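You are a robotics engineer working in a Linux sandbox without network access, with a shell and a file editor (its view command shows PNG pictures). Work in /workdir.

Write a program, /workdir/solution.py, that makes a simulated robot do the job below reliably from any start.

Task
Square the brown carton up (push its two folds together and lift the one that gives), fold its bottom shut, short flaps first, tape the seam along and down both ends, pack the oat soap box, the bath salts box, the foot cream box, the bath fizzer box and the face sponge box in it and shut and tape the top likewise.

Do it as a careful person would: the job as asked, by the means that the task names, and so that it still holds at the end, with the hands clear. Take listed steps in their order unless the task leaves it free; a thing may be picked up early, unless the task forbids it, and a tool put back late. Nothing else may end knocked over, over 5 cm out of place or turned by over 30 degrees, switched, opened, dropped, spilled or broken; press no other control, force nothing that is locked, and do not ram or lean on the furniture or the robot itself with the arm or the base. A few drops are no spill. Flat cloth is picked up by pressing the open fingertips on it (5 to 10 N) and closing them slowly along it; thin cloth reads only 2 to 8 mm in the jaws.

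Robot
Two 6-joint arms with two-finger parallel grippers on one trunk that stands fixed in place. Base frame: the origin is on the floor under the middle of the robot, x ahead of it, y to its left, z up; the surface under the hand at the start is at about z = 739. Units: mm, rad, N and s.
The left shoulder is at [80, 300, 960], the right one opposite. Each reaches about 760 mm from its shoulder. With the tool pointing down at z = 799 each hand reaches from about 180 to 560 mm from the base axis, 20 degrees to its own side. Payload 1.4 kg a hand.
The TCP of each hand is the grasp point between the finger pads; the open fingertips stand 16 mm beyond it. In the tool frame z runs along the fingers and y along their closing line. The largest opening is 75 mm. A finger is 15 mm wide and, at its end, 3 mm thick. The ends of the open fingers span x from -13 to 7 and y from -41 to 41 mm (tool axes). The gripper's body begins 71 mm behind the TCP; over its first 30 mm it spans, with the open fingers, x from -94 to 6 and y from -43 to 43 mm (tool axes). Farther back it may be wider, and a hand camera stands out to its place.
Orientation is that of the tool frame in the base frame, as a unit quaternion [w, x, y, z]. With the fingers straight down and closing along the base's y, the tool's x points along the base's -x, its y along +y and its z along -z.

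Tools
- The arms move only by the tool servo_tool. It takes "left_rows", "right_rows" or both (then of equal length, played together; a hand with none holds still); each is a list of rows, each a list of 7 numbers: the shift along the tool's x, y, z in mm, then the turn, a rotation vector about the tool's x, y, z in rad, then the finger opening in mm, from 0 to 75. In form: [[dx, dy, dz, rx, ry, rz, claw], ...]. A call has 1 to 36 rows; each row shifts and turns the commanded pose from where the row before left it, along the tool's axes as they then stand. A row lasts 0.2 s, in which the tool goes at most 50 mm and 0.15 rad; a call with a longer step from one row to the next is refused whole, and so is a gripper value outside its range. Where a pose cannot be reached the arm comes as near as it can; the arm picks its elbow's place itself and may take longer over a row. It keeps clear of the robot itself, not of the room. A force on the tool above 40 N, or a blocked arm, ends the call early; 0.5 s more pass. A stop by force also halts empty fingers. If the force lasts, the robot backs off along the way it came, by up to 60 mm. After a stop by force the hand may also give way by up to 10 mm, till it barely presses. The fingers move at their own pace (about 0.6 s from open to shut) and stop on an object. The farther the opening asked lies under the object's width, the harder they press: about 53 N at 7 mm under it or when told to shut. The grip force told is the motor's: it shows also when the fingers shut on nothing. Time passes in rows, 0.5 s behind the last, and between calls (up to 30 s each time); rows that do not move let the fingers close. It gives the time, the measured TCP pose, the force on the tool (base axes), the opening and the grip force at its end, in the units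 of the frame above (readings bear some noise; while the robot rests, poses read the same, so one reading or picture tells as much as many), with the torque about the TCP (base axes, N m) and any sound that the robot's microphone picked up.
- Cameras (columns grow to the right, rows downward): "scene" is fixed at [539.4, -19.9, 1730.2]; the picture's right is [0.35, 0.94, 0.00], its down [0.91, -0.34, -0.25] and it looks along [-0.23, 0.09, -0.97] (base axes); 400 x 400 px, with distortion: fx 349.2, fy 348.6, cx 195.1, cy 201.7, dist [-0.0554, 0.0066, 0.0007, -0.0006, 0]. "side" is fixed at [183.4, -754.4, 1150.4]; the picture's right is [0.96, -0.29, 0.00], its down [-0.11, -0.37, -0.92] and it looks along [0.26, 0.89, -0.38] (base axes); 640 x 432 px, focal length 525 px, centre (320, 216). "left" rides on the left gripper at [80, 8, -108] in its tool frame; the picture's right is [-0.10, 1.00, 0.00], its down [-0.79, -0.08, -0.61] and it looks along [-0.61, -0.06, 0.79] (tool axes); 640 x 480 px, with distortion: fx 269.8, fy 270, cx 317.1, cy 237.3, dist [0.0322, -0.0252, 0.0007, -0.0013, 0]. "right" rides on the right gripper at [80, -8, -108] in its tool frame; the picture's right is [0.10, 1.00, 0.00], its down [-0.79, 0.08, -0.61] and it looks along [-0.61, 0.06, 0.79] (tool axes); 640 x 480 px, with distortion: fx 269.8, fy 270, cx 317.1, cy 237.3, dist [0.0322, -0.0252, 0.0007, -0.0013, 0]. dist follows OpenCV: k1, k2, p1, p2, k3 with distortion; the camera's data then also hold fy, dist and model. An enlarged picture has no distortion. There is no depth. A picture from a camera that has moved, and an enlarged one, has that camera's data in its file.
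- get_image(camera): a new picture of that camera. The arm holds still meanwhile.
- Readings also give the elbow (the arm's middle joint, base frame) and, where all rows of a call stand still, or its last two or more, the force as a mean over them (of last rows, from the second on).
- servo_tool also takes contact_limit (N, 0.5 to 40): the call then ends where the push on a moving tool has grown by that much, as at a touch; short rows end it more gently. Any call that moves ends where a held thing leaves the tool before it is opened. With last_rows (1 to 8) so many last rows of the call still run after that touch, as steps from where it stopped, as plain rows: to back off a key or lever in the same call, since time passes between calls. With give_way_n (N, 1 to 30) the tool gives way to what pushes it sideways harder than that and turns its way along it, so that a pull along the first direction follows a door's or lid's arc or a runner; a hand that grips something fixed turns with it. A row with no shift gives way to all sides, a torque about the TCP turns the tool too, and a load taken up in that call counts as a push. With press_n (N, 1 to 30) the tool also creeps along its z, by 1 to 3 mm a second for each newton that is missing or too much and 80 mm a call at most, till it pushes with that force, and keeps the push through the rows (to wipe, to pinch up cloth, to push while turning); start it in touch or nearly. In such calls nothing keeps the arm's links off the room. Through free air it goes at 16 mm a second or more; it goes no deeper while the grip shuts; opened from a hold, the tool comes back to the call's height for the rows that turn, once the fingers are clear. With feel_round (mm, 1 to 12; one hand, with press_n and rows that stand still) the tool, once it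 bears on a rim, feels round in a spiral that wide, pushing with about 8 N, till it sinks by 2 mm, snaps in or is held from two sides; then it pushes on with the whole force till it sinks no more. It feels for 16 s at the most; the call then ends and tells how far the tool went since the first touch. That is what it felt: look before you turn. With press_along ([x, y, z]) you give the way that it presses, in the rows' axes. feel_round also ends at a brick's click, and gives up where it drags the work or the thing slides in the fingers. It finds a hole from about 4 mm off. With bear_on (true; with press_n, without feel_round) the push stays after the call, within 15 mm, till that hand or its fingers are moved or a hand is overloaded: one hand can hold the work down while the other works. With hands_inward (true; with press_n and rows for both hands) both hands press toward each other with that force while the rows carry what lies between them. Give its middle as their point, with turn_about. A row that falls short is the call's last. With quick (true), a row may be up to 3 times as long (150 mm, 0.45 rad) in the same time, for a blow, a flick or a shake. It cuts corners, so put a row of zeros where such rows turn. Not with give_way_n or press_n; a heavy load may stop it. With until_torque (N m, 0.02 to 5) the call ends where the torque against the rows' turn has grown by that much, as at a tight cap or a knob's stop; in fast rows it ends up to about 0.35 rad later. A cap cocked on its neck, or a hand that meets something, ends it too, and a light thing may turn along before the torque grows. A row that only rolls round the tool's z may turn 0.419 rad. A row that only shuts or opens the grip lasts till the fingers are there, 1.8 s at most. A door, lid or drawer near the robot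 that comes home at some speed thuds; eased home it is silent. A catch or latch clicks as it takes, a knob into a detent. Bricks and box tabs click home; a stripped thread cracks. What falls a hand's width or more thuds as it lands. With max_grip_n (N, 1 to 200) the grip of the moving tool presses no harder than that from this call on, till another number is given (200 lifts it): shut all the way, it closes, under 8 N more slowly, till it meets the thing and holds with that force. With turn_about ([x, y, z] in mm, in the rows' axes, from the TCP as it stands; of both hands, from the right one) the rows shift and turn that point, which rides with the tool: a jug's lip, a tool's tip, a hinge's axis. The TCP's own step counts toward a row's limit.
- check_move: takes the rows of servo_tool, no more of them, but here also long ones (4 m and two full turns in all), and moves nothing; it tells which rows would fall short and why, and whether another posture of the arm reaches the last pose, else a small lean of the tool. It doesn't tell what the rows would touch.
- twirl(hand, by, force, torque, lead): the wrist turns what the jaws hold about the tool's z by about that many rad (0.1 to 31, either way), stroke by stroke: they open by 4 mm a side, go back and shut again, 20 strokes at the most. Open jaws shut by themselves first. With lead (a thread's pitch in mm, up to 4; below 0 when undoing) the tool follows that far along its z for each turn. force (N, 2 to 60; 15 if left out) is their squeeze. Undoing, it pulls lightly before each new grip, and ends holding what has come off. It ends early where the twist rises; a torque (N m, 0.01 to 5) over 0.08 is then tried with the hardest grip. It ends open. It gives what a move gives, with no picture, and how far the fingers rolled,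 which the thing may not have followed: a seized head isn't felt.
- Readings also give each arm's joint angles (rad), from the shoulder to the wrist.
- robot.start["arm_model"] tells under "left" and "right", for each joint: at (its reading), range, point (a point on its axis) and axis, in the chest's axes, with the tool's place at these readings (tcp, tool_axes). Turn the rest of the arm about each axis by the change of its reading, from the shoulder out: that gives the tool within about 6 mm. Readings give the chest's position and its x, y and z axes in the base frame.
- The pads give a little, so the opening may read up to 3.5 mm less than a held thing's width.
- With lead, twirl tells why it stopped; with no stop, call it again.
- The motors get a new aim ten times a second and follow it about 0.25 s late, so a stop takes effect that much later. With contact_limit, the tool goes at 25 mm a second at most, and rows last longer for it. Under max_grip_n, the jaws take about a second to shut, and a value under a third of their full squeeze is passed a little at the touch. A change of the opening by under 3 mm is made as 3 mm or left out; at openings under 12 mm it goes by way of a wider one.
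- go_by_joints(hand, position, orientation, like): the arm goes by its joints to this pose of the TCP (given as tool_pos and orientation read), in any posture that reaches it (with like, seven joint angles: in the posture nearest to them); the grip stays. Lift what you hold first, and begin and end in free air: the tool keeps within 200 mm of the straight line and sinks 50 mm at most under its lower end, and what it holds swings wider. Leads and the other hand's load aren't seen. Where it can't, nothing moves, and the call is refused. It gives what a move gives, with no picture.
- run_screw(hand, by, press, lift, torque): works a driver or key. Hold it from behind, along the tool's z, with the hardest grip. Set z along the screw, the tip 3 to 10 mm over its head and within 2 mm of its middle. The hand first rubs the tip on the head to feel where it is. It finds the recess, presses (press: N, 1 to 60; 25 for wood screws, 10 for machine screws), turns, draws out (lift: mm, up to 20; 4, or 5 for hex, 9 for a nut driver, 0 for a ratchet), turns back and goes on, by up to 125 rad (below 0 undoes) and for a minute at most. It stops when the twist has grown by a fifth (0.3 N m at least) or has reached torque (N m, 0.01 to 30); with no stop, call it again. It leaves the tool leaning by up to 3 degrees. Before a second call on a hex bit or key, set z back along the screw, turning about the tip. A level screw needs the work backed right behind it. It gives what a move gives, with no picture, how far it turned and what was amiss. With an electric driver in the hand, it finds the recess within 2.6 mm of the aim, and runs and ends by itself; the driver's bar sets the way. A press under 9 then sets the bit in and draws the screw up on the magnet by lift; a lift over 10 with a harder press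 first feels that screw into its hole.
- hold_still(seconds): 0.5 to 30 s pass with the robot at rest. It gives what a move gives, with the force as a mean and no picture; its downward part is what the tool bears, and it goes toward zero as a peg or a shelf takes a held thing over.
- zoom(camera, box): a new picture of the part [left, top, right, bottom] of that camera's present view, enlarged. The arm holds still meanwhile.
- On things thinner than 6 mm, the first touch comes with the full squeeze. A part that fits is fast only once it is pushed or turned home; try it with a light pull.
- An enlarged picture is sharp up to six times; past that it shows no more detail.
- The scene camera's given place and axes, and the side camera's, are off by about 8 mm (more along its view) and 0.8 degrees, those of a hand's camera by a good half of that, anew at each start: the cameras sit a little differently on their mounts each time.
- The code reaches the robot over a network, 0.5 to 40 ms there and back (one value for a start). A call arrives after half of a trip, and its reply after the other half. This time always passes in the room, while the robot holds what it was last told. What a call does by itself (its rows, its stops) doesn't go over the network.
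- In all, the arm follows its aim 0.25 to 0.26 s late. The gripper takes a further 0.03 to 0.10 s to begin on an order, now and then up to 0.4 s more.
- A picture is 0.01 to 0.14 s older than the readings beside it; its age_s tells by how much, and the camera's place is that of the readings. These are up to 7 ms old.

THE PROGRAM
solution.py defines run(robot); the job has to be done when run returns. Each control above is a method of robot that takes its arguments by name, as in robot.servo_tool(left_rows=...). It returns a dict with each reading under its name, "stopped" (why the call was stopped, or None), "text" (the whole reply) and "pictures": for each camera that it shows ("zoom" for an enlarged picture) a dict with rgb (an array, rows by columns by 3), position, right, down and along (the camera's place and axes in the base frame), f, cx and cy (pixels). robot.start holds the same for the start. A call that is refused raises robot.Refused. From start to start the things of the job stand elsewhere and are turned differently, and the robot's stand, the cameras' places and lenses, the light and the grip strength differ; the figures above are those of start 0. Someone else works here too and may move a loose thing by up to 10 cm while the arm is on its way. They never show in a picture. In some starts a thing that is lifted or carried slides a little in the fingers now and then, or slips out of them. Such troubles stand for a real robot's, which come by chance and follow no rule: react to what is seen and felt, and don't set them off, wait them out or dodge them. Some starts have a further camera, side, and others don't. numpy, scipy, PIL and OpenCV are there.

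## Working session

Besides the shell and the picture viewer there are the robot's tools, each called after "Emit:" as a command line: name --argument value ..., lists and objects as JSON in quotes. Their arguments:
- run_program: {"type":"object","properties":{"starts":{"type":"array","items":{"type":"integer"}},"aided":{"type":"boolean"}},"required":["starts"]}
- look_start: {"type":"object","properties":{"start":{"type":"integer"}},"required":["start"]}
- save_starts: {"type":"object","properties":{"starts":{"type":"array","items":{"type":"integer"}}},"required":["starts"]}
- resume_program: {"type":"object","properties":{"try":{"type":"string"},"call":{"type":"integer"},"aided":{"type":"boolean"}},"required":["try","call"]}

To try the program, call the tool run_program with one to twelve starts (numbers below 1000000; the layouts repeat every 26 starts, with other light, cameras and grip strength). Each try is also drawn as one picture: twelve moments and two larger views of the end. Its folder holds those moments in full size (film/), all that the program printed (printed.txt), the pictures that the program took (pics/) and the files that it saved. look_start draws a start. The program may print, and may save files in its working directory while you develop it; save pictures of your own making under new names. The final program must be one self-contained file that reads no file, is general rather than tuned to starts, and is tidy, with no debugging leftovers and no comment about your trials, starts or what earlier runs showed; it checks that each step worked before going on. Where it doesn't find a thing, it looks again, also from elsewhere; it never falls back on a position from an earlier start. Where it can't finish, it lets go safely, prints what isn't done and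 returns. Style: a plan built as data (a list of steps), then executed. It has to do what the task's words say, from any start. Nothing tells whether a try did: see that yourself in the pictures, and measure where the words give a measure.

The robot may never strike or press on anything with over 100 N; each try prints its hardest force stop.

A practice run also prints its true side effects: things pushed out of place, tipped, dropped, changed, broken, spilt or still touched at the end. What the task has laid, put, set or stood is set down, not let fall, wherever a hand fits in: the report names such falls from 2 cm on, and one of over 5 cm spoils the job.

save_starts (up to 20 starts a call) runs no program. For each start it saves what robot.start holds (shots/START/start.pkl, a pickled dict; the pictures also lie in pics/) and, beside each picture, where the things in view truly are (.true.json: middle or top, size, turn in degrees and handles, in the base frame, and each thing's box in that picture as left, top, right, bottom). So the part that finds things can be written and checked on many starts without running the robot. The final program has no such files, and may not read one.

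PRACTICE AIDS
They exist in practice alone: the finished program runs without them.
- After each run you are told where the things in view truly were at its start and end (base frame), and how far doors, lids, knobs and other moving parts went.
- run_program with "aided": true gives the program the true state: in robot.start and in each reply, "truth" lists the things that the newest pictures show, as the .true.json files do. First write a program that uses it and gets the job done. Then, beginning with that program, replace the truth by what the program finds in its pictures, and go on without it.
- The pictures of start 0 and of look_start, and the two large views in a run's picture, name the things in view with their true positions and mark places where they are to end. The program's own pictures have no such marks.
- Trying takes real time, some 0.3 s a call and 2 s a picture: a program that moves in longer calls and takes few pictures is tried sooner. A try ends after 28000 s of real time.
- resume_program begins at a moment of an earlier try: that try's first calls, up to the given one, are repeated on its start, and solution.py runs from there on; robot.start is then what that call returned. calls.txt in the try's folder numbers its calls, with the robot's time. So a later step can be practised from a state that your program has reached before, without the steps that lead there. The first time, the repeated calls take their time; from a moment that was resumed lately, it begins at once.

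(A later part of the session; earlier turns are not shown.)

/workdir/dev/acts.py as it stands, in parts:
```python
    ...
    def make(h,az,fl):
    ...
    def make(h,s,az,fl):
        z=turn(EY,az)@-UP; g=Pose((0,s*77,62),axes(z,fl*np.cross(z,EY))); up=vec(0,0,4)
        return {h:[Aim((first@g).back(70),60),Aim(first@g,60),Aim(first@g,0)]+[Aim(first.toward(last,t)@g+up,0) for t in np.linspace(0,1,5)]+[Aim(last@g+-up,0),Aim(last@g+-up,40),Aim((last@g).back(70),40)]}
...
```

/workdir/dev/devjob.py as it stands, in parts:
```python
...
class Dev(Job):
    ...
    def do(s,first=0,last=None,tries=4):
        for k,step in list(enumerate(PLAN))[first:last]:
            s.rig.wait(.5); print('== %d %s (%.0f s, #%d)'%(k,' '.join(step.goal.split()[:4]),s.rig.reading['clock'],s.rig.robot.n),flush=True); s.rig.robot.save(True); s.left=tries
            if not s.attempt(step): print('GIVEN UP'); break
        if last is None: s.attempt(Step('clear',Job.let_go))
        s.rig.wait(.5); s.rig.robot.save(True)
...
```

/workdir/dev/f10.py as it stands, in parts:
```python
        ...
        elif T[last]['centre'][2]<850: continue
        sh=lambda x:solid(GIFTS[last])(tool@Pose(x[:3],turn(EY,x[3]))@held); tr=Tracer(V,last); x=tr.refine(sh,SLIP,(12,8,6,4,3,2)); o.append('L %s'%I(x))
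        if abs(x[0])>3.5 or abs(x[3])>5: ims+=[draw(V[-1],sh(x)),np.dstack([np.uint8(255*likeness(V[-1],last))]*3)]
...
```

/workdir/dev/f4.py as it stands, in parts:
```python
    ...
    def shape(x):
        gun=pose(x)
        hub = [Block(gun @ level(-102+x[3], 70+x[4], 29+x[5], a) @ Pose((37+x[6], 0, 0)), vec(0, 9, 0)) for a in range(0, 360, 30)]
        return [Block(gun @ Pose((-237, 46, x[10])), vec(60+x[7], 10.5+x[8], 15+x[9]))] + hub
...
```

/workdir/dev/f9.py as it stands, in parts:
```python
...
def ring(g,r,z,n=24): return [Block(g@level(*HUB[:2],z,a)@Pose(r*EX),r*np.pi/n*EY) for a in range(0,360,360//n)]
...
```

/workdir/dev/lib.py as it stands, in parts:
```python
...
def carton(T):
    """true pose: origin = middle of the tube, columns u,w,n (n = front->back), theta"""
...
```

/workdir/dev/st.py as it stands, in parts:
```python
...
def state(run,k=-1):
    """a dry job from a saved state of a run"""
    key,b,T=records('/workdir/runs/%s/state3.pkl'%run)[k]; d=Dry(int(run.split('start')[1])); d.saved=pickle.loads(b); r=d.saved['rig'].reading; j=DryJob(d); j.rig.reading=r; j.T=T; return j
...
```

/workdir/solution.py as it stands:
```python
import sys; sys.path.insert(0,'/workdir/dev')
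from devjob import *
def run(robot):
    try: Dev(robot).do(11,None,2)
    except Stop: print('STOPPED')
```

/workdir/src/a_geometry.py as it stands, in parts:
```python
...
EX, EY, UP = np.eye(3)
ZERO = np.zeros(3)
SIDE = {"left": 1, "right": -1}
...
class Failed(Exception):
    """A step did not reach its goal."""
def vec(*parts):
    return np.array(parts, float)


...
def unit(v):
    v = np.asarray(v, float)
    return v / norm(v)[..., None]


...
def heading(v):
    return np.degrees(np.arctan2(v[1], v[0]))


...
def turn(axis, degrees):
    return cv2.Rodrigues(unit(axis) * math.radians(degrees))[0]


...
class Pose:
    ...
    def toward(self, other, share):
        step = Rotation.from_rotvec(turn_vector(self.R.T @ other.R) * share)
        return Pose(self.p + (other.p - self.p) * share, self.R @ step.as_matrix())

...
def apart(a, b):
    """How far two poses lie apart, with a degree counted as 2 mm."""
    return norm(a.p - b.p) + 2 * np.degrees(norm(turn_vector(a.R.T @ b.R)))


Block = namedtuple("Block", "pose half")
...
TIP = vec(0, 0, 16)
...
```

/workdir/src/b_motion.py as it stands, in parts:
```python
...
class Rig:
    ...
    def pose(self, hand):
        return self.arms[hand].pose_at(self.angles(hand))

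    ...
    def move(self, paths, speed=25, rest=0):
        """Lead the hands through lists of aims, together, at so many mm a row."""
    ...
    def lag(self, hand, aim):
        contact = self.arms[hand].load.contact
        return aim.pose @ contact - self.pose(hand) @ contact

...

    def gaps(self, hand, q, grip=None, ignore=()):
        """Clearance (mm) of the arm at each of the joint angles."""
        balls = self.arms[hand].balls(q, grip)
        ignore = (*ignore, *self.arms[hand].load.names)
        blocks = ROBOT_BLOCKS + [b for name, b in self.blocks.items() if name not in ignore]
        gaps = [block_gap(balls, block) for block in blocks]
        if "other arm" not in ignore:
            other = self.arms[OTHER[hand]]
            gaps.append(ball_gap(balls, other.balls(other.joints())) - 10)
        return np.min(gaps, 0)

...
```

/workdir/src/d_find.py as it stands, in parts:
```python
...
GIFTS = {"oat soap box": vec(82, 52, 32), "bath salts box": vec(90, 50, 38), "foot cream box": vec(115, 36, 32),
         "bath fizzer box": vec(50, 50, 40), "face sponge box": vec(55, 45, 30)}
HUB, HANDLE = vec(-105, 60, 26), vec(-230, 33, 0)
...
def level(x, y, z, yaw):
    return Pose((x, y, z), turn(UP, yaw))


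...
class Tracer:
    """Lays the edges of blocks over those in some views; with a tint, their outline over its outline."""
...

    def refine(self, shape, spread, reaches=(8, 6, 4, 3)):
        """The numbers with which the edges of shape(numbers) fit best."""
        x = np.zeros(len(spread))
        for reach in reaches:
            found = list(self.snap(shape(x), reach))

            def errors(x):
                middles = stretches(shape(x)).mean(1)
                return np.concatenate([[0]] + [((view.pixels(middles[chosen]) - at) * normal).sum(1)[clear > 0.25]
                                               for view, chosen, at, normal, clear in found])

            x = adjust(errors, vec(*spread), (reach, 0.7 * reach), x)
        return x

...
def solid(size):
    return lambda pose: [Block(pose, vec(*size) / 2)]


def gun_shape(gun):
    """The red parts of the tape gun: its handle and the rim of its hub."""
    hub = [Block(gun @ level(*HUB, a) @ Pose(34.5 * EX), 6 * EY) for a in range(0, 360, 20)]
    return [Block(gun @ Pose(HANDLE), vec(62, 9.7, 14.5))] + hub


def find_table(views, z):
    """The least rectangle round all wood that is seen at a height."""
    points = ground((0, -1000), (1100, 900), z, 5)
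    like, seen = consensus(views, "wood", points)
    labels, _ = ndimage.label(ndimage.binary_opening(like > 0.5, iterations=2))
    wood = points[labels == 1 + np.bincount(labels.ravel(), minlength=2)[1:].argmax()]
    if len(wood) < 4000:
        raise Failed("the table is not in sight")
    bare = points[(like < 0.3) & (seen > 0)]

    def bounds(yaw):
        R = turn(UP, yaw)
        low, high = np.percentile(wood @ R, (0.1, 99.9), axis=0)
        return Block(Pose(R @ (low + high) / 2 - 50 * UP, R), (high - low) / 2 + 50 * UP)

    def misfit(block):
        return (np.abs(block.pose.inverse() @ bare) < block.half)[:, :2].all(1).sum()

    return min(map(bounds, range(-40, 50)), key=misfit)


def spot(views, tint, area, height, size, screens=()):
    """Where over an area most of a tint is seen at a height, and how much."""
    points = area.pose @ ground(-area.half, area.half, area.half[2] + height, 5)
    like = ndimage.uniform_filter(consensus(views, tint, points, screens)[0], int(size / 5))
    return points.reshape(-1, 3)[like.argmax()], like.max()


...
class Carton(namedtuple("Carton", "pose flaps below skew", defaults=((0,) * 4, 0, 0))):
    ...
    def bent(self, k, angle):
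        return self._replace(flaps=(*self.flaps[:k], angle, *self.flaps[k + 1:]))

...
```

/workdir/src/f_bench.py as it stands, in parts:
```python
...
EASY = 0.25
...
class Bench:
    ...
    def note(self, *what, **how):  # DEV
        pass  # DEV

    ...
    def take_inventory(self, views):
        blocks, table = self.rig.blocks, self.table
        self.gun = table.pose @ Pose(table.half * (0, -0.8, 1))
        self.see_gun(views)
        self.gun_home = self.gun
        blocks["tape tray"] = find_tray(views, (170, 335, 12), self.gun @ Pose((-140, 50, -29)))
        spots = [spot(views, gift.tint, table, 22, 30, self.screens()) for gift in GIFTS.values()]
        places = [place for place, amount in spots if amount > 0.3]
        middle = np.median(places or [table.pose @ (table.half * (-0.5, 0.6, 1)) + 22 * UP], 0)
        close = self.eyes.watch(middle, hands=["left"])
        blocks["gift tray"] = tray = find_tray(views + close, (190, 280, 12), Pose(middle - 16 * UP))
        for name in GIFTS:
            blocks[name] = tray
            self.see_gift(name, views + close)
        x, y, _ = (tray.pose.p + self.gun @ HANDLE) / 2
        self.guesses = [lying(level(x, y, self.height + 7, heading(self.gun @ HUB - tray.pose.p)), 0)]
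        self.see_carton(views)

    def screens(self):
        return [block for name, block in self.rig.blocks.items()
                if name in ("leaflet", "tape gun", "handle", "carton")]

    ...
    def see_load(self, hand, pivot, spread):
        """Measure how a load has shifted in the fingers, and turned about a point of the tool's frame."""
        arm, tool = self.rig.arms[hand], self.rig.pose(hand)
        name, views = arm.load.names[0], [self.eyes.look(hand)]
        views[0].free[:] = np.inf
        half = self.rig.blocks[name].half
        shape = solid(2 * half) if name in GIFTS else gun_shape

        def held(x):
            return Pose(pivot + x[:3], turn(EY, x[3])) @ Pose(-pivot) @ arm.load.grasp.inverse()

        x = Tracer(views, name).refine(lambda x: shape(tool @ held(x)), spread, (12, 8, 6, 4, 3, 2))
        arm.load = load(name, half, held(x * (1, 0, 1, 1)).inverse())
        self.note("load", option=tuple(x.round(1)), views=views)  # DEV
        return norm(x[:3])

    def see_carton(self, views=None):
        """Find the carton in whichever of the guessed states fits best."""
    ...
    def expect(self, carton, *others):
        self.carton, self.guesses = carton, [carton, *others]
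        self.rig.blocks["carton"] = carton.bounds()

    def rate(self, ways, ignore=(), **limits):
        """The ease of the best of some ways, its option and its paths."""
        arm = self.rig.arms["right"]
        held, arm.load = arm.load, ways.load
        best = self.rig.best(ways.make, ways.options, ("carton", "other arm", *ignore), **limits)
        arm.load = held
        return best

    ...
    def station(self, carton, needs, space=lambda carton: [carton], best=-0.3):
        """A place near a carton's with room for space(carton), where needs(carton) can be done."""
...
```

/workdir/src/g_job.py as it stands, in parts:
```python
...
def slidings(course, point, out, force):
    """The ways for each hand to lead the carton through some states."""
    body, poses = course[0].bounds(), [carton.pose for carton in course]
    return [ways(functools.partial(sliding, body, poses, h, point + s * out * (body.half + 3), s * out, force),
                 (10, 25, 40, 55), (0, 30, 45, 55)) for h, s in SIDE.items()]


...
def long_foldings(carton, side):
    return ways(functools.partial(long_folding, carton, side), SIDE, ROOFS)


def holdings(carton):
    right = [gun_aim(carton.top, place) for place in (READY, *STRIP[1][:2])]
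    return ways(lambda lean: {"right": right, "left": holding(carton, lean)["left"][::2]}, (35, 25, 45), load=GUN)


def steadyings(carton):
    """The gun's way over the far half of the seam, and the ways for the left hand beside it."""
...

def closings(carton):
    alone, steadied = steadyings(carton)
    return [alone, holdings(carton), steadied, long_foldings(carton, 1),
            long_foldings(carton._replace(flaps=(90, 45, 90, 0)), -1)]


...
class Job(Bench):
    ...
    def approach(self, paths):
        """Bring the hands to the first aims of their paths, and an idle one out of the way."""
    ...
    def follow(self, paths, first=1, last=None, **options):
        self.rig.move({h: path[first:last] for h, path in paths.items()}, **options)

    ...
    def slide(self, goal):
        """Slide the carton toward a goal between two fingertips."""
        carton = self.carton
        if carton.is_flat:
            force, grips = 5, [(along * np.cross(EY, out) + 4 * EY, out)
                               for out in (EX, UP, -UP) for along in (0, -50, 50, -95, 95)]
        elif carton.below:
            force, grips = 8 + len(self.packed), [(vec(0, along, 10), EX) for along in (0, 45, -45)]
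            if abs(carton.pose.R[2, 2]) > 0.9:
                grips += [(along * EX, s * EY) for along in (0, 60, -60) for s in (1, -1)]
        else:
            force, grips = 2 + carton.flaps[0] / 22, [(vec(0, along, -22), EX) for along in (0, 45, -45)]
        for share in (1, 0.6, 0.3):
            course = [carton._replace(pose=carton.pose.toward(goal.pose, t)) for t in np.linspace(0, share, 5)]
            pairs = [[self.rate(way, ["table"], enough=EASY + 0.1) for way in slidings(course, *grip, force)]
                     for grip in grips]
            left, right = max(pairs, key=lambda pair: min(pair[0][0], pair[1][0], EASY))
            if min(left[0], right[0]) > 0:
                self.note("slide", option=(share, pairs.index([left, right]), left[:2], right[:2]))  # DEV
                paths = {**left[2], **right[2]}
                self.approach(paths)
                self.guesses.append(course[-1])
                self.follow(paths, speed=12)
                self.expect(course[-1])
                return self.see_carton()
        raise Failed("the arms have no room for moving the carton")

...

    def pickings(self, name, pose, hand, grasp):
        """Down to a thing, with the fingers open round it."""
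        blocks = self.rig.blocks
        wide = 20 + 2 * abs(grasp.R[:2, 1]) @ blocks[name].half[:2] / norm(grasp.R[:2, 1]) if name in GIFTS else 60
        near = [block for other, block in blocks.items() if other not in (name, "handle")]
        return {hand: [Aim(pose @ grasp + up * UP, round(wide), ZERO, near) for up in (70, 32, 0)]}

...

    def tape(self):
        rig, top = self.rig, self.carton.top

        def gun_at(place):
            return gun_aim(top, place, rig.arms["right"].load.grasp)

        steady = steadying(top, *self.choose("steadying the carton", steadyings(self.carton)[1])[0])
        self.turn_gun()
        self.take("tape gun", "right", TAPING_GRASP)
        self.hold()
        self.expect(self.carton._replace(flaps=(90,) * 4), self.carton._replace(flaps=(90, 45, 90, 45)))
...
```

View /workdir/v/a.png

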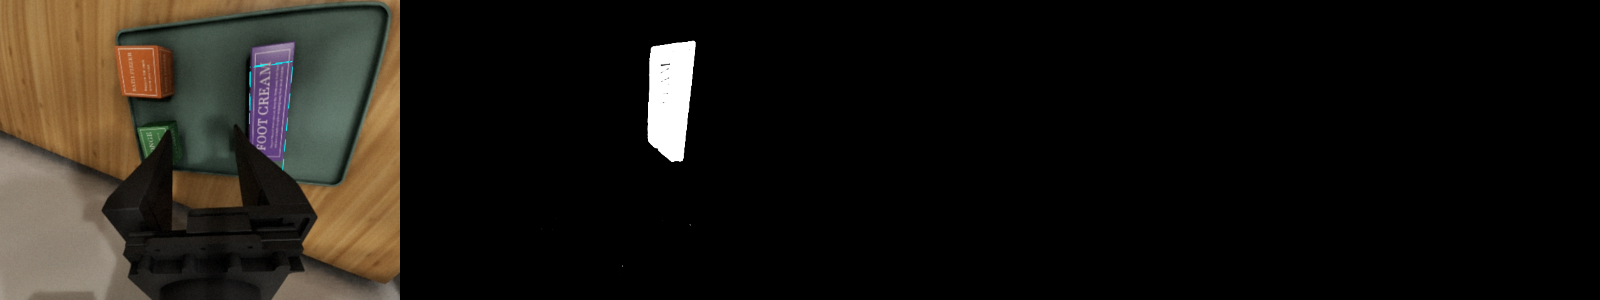

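```bash
cd /workdir && python3 - <<'E'
s=open('src/d_find.py').read()
s=s.replace('''    def refine(self, shape, spread, reaches=(8, 6, 4, 3)):
        """The numbers with which the edges of shape(numbers) fit best."""
        x = np.zeros(len(spread))
        for reach in reaches:''','''    def refine(self, shape, spread):
        """The numbers with which the edges of shape(numbers) fit best."""
        x = np.zeros(len(spread))
        for reach in (20, 12, 6, 4, 3) if self.tint else (8, 6, 4, 3):''')
a=s.index('def gun_shape'); b=s.index('def find_table')
s=s[:a]+'''def ring(pose, radius):
    return [Block(pose @ level(0, 0, 0, a) @ Pose(radius * EX), radius / 7 * EY) for a in range(0, 360, 18)]


def gun_shape(gun):
    """The red parts of the tape gun: its handle and the rim of its hub."""
    return [Block(gun @ Pose(HANDLE), vec(62, 9.7, 14.5))] + ring(gun @ Pose(HUB), 34.5)


def reel_shape(gun):
    return ring(gun @ Pose(HUB), 34.5) + ring(gun @ Pose(HUB - 2 * UP), 55)


'''+s[b:]
open('src/d_find.py','w').write(s)
s=open('src/f_bench.py').read()
s=s.replace("shape = solid(2 * half) if name in GIFTS else gun_shape","shape, tint = (solid(2 * half), name) if name in GIFTS else (reel_shape, None)").replace("Tracer(views, name).refine(lambda x: shape(tool @ held(x)), spread, (12, 8, 6, 4, 3, 2))","Tracer(views, tint).refine(lambda x: shape(tool @ held(x)), spread)")
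s=s.replace("spot(views, gift.tint, table, 22, 30, self.screens()) for gift in GIFTS.values()","spot(views, name, table, 22, 30, self.screens()) for name in GIFTS")
open('src/f_bench.py','w').write(s)
s=open('src/b_motion.py').read()
s=s.replace('''    def gaps(self''','''    def lead(self, paths, speed):
        """Follow paths with a thing between both hands' tips, squeezing along the line between them."""
        trims = {h: ZERO for h in SIDE}
        for pair in zip(*(paths[h] for h in SIDE)):
            aims = dict(zip(SIDE, pair))
            self.move({h: aim._replace(pose=aim.pose + trims[h], force=trims.get("turn", np.eye(3)) @ aim.force)
                       for h, aim in aims.items()}, speed, rest=1)
            lags = {h: self.lag(h, aim) * (1, 1, 0) for h, aim in aims.items()}
            line = pair[0].pose @ TIP - pair[1].pose @ TIP
            askew = lags["left"] - lags["right"]
            trims = {h: np.clip(trims[h] + 0.5 * (lags[h] - s * unit(line) * (askew @ unit(line)) / 2), -30, 30)
                     for h, s in SIDE.items()}
            trims["turn"] = turn(UP, heading(line - askew) - heading(line))
            self.lags = getattr(self, "lags", [])[-12:] + ["%d,%d/%d,%d" % (*lags["left"][:2], *lags["right"][:2])]  # DEV
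            if max(map(norm, lags.values())) > 45:
                raise Failed("the fingertips have slipped")

    def gaps(self''')
s=s.replace('''        trims = {h: ZERO for h in SIDE}
        for pair''','''        trims, swing = {h: ZERO for h in SIDE}, np.eye(3)
        for pair''').replace('trims.get("turn", np.eye(3))','swing').replace('trims["turn"] =','swing =')
open('src/b_motion.py','w').write(s)
s=open('src/g_job.py').read()
a=s.index("        for share in (1, 0.6, 0.3):"); b=s.index("    def pickings")
s=s[:a]+'''
        def course(share, steps):
            return [carton._replace(pose=carton.pose.toward(goal.pose, t)) for t in np.linspace(0, share, steps + 1)]

        for share in (1, 0.6, 0.3):
            rated = [(grip, *(self.rate(way, ["table"], enough=EASY + 0.1)
                              for way in slidings(course(share, 4), *grip, force))) for grip in grips]
            grip, left, right = max(rated, key=lambda pair: min(pair[1][0], pair[2][0], 0.15))
            if min(left[0], right[0]) > 0:
                break
        else:
            raise Failed("the arms have no room for moving the carton")
        self.note("slide", option=(share, grip[0], left[:2], right[:2]))  # DEV
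        states = course(share, math.ceil(share * apart(carton.pose, goal.pose) / 25))
        paths = {h: way.make(*best[1])[h]
                 for h, way, best in zip(SIDE, slidings(states + states[-1:], *grip, force), (left, right))}
        self.approach(paths)
        self.guesses += states[:0:-4]
        self.follow(paths, 1, 2, speed=12)
        self.rig.lead({h: path[2:-2] for h, path in paths.items()}, 12)
        self.note("lags", option=self.rig.lags[-len(states) - 1:])  # DEV
        self.follow(paths, -2, speed=12)
        self.expect(states[-1])
        self.see_carton()

    def bring(self, needs, *space):
        """Move the carton to where the hands can do what is needed."""
        for _ in range(5):
            goal, _ = self.station(self.carton, needs, *space)
            if apart(goal.pose, self.carton.pose) < 1:
                return
            self.slide(goal)

'''+s[b:]
s=s.replace("force, grips = 8 + len(self.packed),","force, grips = 6 + len(self.packed),")
s=s.replace('''    def tape(self):
        rig, top''','''    def tape(self):
        self.bring(tapings)
        rig, top''')
s=s.replace('''def closings(carton):
    alone, steadied = steadyings(carton)
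    return [alone, holdings(carton), steadied, long_foldings(carton, 1),
            long_foldings(carton._replace(flaps=(90, 45, 90, 0)), -1)]
''','''def tapings(carton):
    alone, steadied = steadyings(carton)
    return [alone, holdings(carton), steadied]


def closings(carton):
    return [*tapings(carton), long_foldings(carton, 1), long_foldings(carton.bent(1, 45), -1)]
''')
open('src/g_job.py','w').write(s)
E
sed -i 's/,SLIP,(12,8,6,4,3,2))/,SLIP)/' dev/f10.py; python3 dev/f10.py 075_start4 076_start4; python3 dev/f8.py 2 4 5 19 22| cut -c1-130; grep hold_still runs/076_start4/calls.txt | tail -8 | tr '\n' ';'; python3 - <<'E'
import sys; sys.path.insert(0,'/workdir/dev')
from st import *
j=state('076_start4',-2); j.do(15,None,1)
E
sh go.sh "15,None,2"
```

```text
075_start4 0 salt 3,0,0 | 1 salt 3,0,0 | 2 salt 2,-1,0 | 4 salt* 1,-5,-2 | 5 soap 3,1,0 | 6 soap 1,0,-1 | 7 soap 1,-1,0 | 9 soap* 0,-1,0 | 12 crea 1,13,0
076_start4 0 crea 4,-3,0 | 3 crea - | 4 crea 2,0,0 | 5 crea 2,0,0 | 8 crea -1,1,-1 | 9 crea 2,-1,-1 | L 0,0,1,1 | L 1,0,1,2 | 12 crea* 3,-1,-1 | 13 spon 5,0,0 | 14 spon 5,0,0 | 17 spon 1,-2,-1 | 18 spon 2,0,0 | L 0,0,1,2 | L 0,0,1,0 | 21 spon* 2,-4,3 | 22 fizz 7,-3,0 | 23 fizz 7,-2,-1 | 24 fizz 7,-2,-1 | 25 fizz 7,-3,-1 | 26 fizz 7,-2,-1 | 27 fizz 7,-2,-1 | 30 fizz 0,0,-1 | 31 fizz 1,1,-1 | L -1,0,1,1 | L 0,0,1,-1 | 34 fizz* 0,-1,-4 | 37 fizz* 1,0,4
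2 tb-1 [788,1219] gun[3,-1]0 |[2,-1]-0 |[0,-1]-5 |[2,0]-0 |[2,-1]-2 |[1,-1]3 T[3,-1]-0 T[3,0]0 6s
4 tb-13 [794,1210] gun[0,3]0 |[2,0]0 |[2,0]0 |[3,0]-0 |[1,-1]-0 |[1,-1]2 T[5,0]0 T[0,1]0 8s
5 tb7 [798,1214] gun[1,-1]-0 |[2,-2]0 |[-2,-2]-1 |[2,-1]-0 |[3,-1]1 |[2,-1]1 T[3,-1]-0 T[2,-3]-0 8s
058_start4 tb-13 [796,1212] gun[0,2]1 |[2,0]-0 |[2,0]0 |[3,0]-0 |[1,-1]-3 |[1,-1]2 T? T? 8s
071_start19 tb31 [789,1212] gun[633,-229]36 |- |- |[15,11]-0 |[0,1]0 |[2,-1]-1 T[0,-1]-0 T? 6s
071_start22 tb0 [755,1210] gun[475,-561]20 |[3,2]0 |[2,1]-1 |[2,1]0 |[2,2]3 |[1,1]-2 T[3,3]0 T? 6s
509 951.9 s hold_still;511 953.0 s hold_still;558 1018.4 s hold_still;563 1047.5 s hold_still;571 1058.5 s hold_still;608 1187.6 s hold_still;619 1222.6 s hold_still;626 1235.0 s hold_still;== 15 fold the long top (0 s, #1)
  station 0.08 (478 -129 131 248) cpu11
  slide  (0.6 [ 0.  0. 10.] (0.476 (10 45)) (0.222 (10 45))) cpu11
  lags  (0,0/0,0 0,0/0,0 0,0/0,0 0,0/0,0 0,0/0,0 0,0/0,0 0,0/0,0 0,0/0,0) cpu11
  station 0.11 (472 -137 129 98) cpu16
  slide  (1 [ 0. 45. 10.] (0.496 (10 45)) (0.194 (40 45))) cpu16
  lags  (0,0/0,0 0,0/0,0 0,0/0,0 0,0/0,0 0,0/0,0 0,0/0,0) cpu17
  station 0.22 (472 -137 129 0) cpu17
  a long flap 0.37 (left ([ 0.   0.7 -0.7] 58)) cpu17
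  a long flap 0.41 (left ([-0.1 -0.9 -0.5] 65.1)) cpu17
== 16 tape the top seam (118 s, #54)
  station 0.22 (472 -137 129 0) cpu17
  steadying the carton 0.22 ([-0.6  0.6 -0.5] 90) cpu18
  grip  ([-0.  0.  0.] 22 0) cpu18
  holding the flaps 0.28 (35) cpu18
  roll  (-126,0,-58 -126,0,-41 -126,0,-23 -126,0,-6 -128,0,-6 -138,0,-6) cpu18
  roll  (-102,0,15 -84,0,15 -65,0,15 -47,0,15 -28,0,15 -10,0,15 -10,0,17 -10,0,27) cpu18
  roll  (-18,0,15 2,0,15 22,0,15 43,0,15 63,0,15 83,0,15 103,0,15 103,0,17 103,0,27) cpu18
  roll  (126,0,-9 126,0,-25 126,0,-42 126,0,-58 128,0,-58 138,0,-58) cpu18
  cut  () cpu18
== 17 put the tape gun (249 s, #127)
  moving the tape gun 0.28 (478,-632/-17 0 1) cpu18
  grip  ([0. 0. 0.] 22 0) cpu18
```

```bash
cd /workdir && cat solution.py && wc -l src/*.py dev/devjob.py && cat go.sh
```

```text
import sys; sys.path.insert(0,'/workdir/dev')
from devjob import *
def run(robot):
    try: Dev(robot).do(15,None,2)
    except Stop: print('STOPPED')
   209 src/a_geometry.py
   317 src/b_motion.py
   227 src/c_vision.py
   332 src/d_find.py
   224 src/e_paths.py
   200 src/f_bench.py
   591 src/g_job.py
    53 dev/devjob.py
  2153 total
cat > /workdir/solution.py <<F
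import sys; sys.path.insert(0,'/workdir/dev')
from devjob import *
def run(robot):
    try: Dev(robot).do($1)
    except Stop: print('STOPPED')
F
```

Emit:
resume_program --try "076_start4" --call 571 --aided true

```text
start 4: the program ran to its end; ended at 1403 s after 181 calls; force stops 0; side effects: none; picture: runs/077_start4/film.png
truly, at the start (base frame, mm): brown carton middle [420.0, -104.0, 738.0], turned -93.0 degrees; oat soap box middle [530.0, 124.0, 759.0], turned 3.0 degrees; brown carton inside top [375.0, -101.0, 815.0], turned -93.0 degrees; bath salts box middle [524.0, 213.0, 762.0], turned 8.0 degrees; foot cream box middle [625.0, 177.0, 759.0], turned -83.0 degrees; bath fizzer box middle [709.0, 139.0, 763.0], turned -89.0 degrees; face sponge box middle [699.0, 228.0, 758.0], turned -80.0 degrees; brown carton left bottom flap middle [337.0, -64.0, 745.0], turned to 0.0 degrees (shut 90.0, open 0.0); brown carton front bottom flap middle [331.0, -99.0, 738.0], turned to 0.0 degrees (shut 90.0, open 0.0); brown carton left wall middle [422.0, -69.0, 745.0], turned to 2.0 degrees (shut 90.0, open 0.0); brown carton back bottom flap middle [322.0, -248.0, 747.0], turned to 0.0 degrees (shut 90.0, open 0.0); brown carton back wall middle [411.0, -254.0, 747.0], turned to 178.0 degrees (shut 90.0, open 0.0); brown carton right bottom flap middle [324.0, -283.0, 741.0], turned to -0.0 degrees (shut 90.0, open 0.0); brown carton left top flap middle [507.0, -74.0, 745.0], turned to 0.0 degrees (shut 90.0, open 0.0); brown carton front top flap middle [508.0, -109.0, 738.0], turned to 0.0 degrees (shut 90.0, open 0.0); brown carton right wall middle [409.0, -289.0, 741.0], turned to 2.0 degrees (shut 90.0, open 0.0)
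truly, at the end (base frame, mm): brown carton middle [533.0, -28.0, 789.0], turned -44.0 degrees; brown carton inside top [480.0, -83.0, 744.0], turned -44.0 degrees; bath salts box middle [511.0, -48.0, 763.0], turned -43.0 degrees; foot cream box middle [476.0, -79.0, 760.0], turned -42.0 degrees; bath fizzer box middle [460.0, -104.0, 795.0], turned -132.0 degrees; face sponge box middle [515.0, -62.0, 797.0], turned 138.0 degrees; brown carton back top flap middle [455.0, -113.0, 839.0], turned to 90.3 degrees (shut 90.0, open 0.0); brown carton back wall middle [429.0, -140.0, 789.0], turned to 91.2 degrees (shut 90.0, open 0.0); brown carton left top flap middle [428.0, -32.0, 836.0], turned to 90.0 degrees (shut 90.0, open 0.0); brown carton right top flap middle [533.0, -136.0, 836.0], turned to 90.0 degrees (shut 90.0, open 0.0); red tape gun middle [358.0, -546.0, 772.0], turned -17.0 degrees; brown carton front top flap middle [507.0, -55.0, 840.0], turned to 89.7 degrees (shut 90.0, open 0.0); brown carton left wall middle [400.0, -6.0, 789.0], turned to 88.8 degrees (shut 90.0, open 0.0); brown carton back bottom flap middle [455.0, -113.0, 738.0], turned to 90.0 degrees (shut 90.0, open 0.0); tape tray middle [361.0, -544.0, 743.0], turned -110.0 degrees; brown carton right wall middle [561.0, -162.0, 789.0], turned to 88.8 degrees (shut 90.0, open 0.0)
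truly, parts that move: brown carton left bottom flap turns from 90 (shut) to 0 (open) degrees: 0 at the start, 0 to 89.7 on the way, 89.7 at the end; brown carton front bottom flap turns from 90 (shut) to 0 (open) degrees: 0 at the start, 0 to 90 on the way, 90 at the end; brown carton left wall turns from 90 (shut) to 0 (open) degrees: 2 at the start, 2 to 88.8 on the way, 88.8 at the end; brown carton back bottom flap turns from 90 (shut) to 0 (open) degrees: 0 at the start, 0 to 90 on the way, 90 at the end; brown carton back wall turns from 90 (shut) to 0 (open) degrees: 178 at the start, 91.2 to 178 on the way, 91.2 at the end; brown carton right bottom flap turns from 90 (shut) to 0 (open) degrees: -0 at the start, -0 to 89.7 on the way, 89.7 at the end; brown carton left top flap turns from 90 (shut) to 0 (open) degrees: 0 at the start, 0 to 145.2 on the way, 90 at the end; brown carton front top flap turns from 90 (shut) to 0 (open) degrees: 0 at the start, 0 to 89.7 on the way, 89.7 at the end
 slide  (1 [ 0. 45. 10.] (0.496 (10 45)) (0.155 (40 45))) 
  lags  (-3,0/5,-2 -4,0/5,-1 -3,1/4,-1) 
   saw carton 482,-87 az130 sk-1.5 f86,0,86,-1 q64 | err -1,-3,1 a-1.7 sk-2.6 f88,-1,85,0
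  station 0.11 (482 -87.5 138 16) 
  slide  (1 [0. 0. 0.] (0.302 (55 55)) (0.352 (10 45))) 
  lags  (6,3/-2,0 0,5/1,-8 0,3/-6,-1) 
   saw carton 481,-84 az135 sk-1.8 f86,-2,86,1 q63 | err 0,-1,1 a-0.8 sk-2.6 f88,-1,85,0
  station 0.25 (481 -83.8 136 0) 
  a long flap 0.58 (left ([ 0.5  0.7 -0.5] 61)) 
#60 long L e[ 1 -2  1] F[ 2 -1  1] w0 c[482 -84 789] az136 w89 th88.8 kb90 lb90 kt61 lt88 rt88
   saw carton 482,-85 az135 sk-0.6 f87,46,88,0 q65 | err 0,-1,1 a-1.6 sk-1.2 f88,46,88,0
  a long flap 0.37 (left ([-0.  -0.7 -0.7] 58)) 
#71 long L e[12 12 -2] F[1 3 0] w0 c[482 -84 789] az136 w89 th88.8 kb90 lb90 kt48 ft56 lt88 rt88
   saw carton 482,-85 az135 sk-0.9 f86,46,88,32 q69 | err 0,-1,1 a-2.3 sk-1.2 f88,46,88,31
== 16 tape the top seam (1240 s, #80)
  station 0.24 (482 -85 136 0) 
  steadying the carton 0.24 ([-0.6  0.6 -0.5] 90) 
   saw tape gun 525,-549 az34 | err -1,-2,1 a-0.7
   saw tape gun 525,-549 az34 | err -1,-1,1 a-0.7
  grip  ([-1.  0. -0.] 21.8 54) 
  load  (2.5 -0 0.2 1) 
  holding the flaps 0.31 (35) 
#92 held L e[ 2  9 -5] F[ 0  1 16] w50 R e[ 2  1 -2] F[ 0 -1 -5] w22 c[482 -84 789] az136 w89 th88.8 lb90 kt90 ft88 lt90 rt90
  load  (1.1 -0.1 0.4 0.8) 
  >> heard: snap, rip
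  roll  (-121,0,-59R -121,1,-44SR -121,2,-24R -121,1,-6R -130,-1,-1 -135,-1,-2) 
  load  (-0.3 0 0.5 -0.1) 
  roll  (-102,2,13R -90,0,13 -71,-1,14R -48,0,13R -30,-1,13R -9,-1,13R -1,-1,16 -4,0,28) 
  load  (0.3 -0.1 0.4 0.7) 
  roll  (-17,2,13 -7,1,13 16,1,12R 45,1,12R 64,1,12R 82,1,11R 102,1,12R 110,-6,17 108,-3,29) 
  load  (0.1 -0 0.4 0.5) 
  >> heard: snap, rip
  roll  (121,3,-9R 121,-1,-22R 122,-1,-40R 122,-1,-58SR 128,-1,-63 138,0,-60) 
  >> heard: snap
  cut  (snap) 
#142 cut L e[ 2  3 -4] F[-1  1 15] w0 R e[-1  2 -3] F[ 0 -2 -5] w22 c[481 -84 789] az136 w89 th88.8 kb90 lb90 kt90 ft90 lt90 rt90
  load  (-0.4 0.4 0.5 -0.4) 
   saw tape gun 520,-544 az35 | err -1,1,-4 a0.1
   saw carton 481,-85 az136 sk-0.2 f85,81,84,100 q61,63 | err 0,-1,1 a-0.2 sk-1.2 f90,90,90,90
== 17 put the tape gun (1376 s, #160)
  moving the tape gun 0.28 (478,-632/-17 0 1) 
   saw tape gun 527,-544 az34 | err 5,5,-4 a-0.5
   saw tape gun 527,-544 az34 | err 5,5,-4 a-0.5
  grip  ([-1.  0. -1.] 21.8 53.9) 
  load  (2.3 -0.1 0.4 -0) 
  load  (0 0 0.2 -0.2) 
   saw tape gun 474,-638 az-18 | err -1,2,1 a-1.4
```

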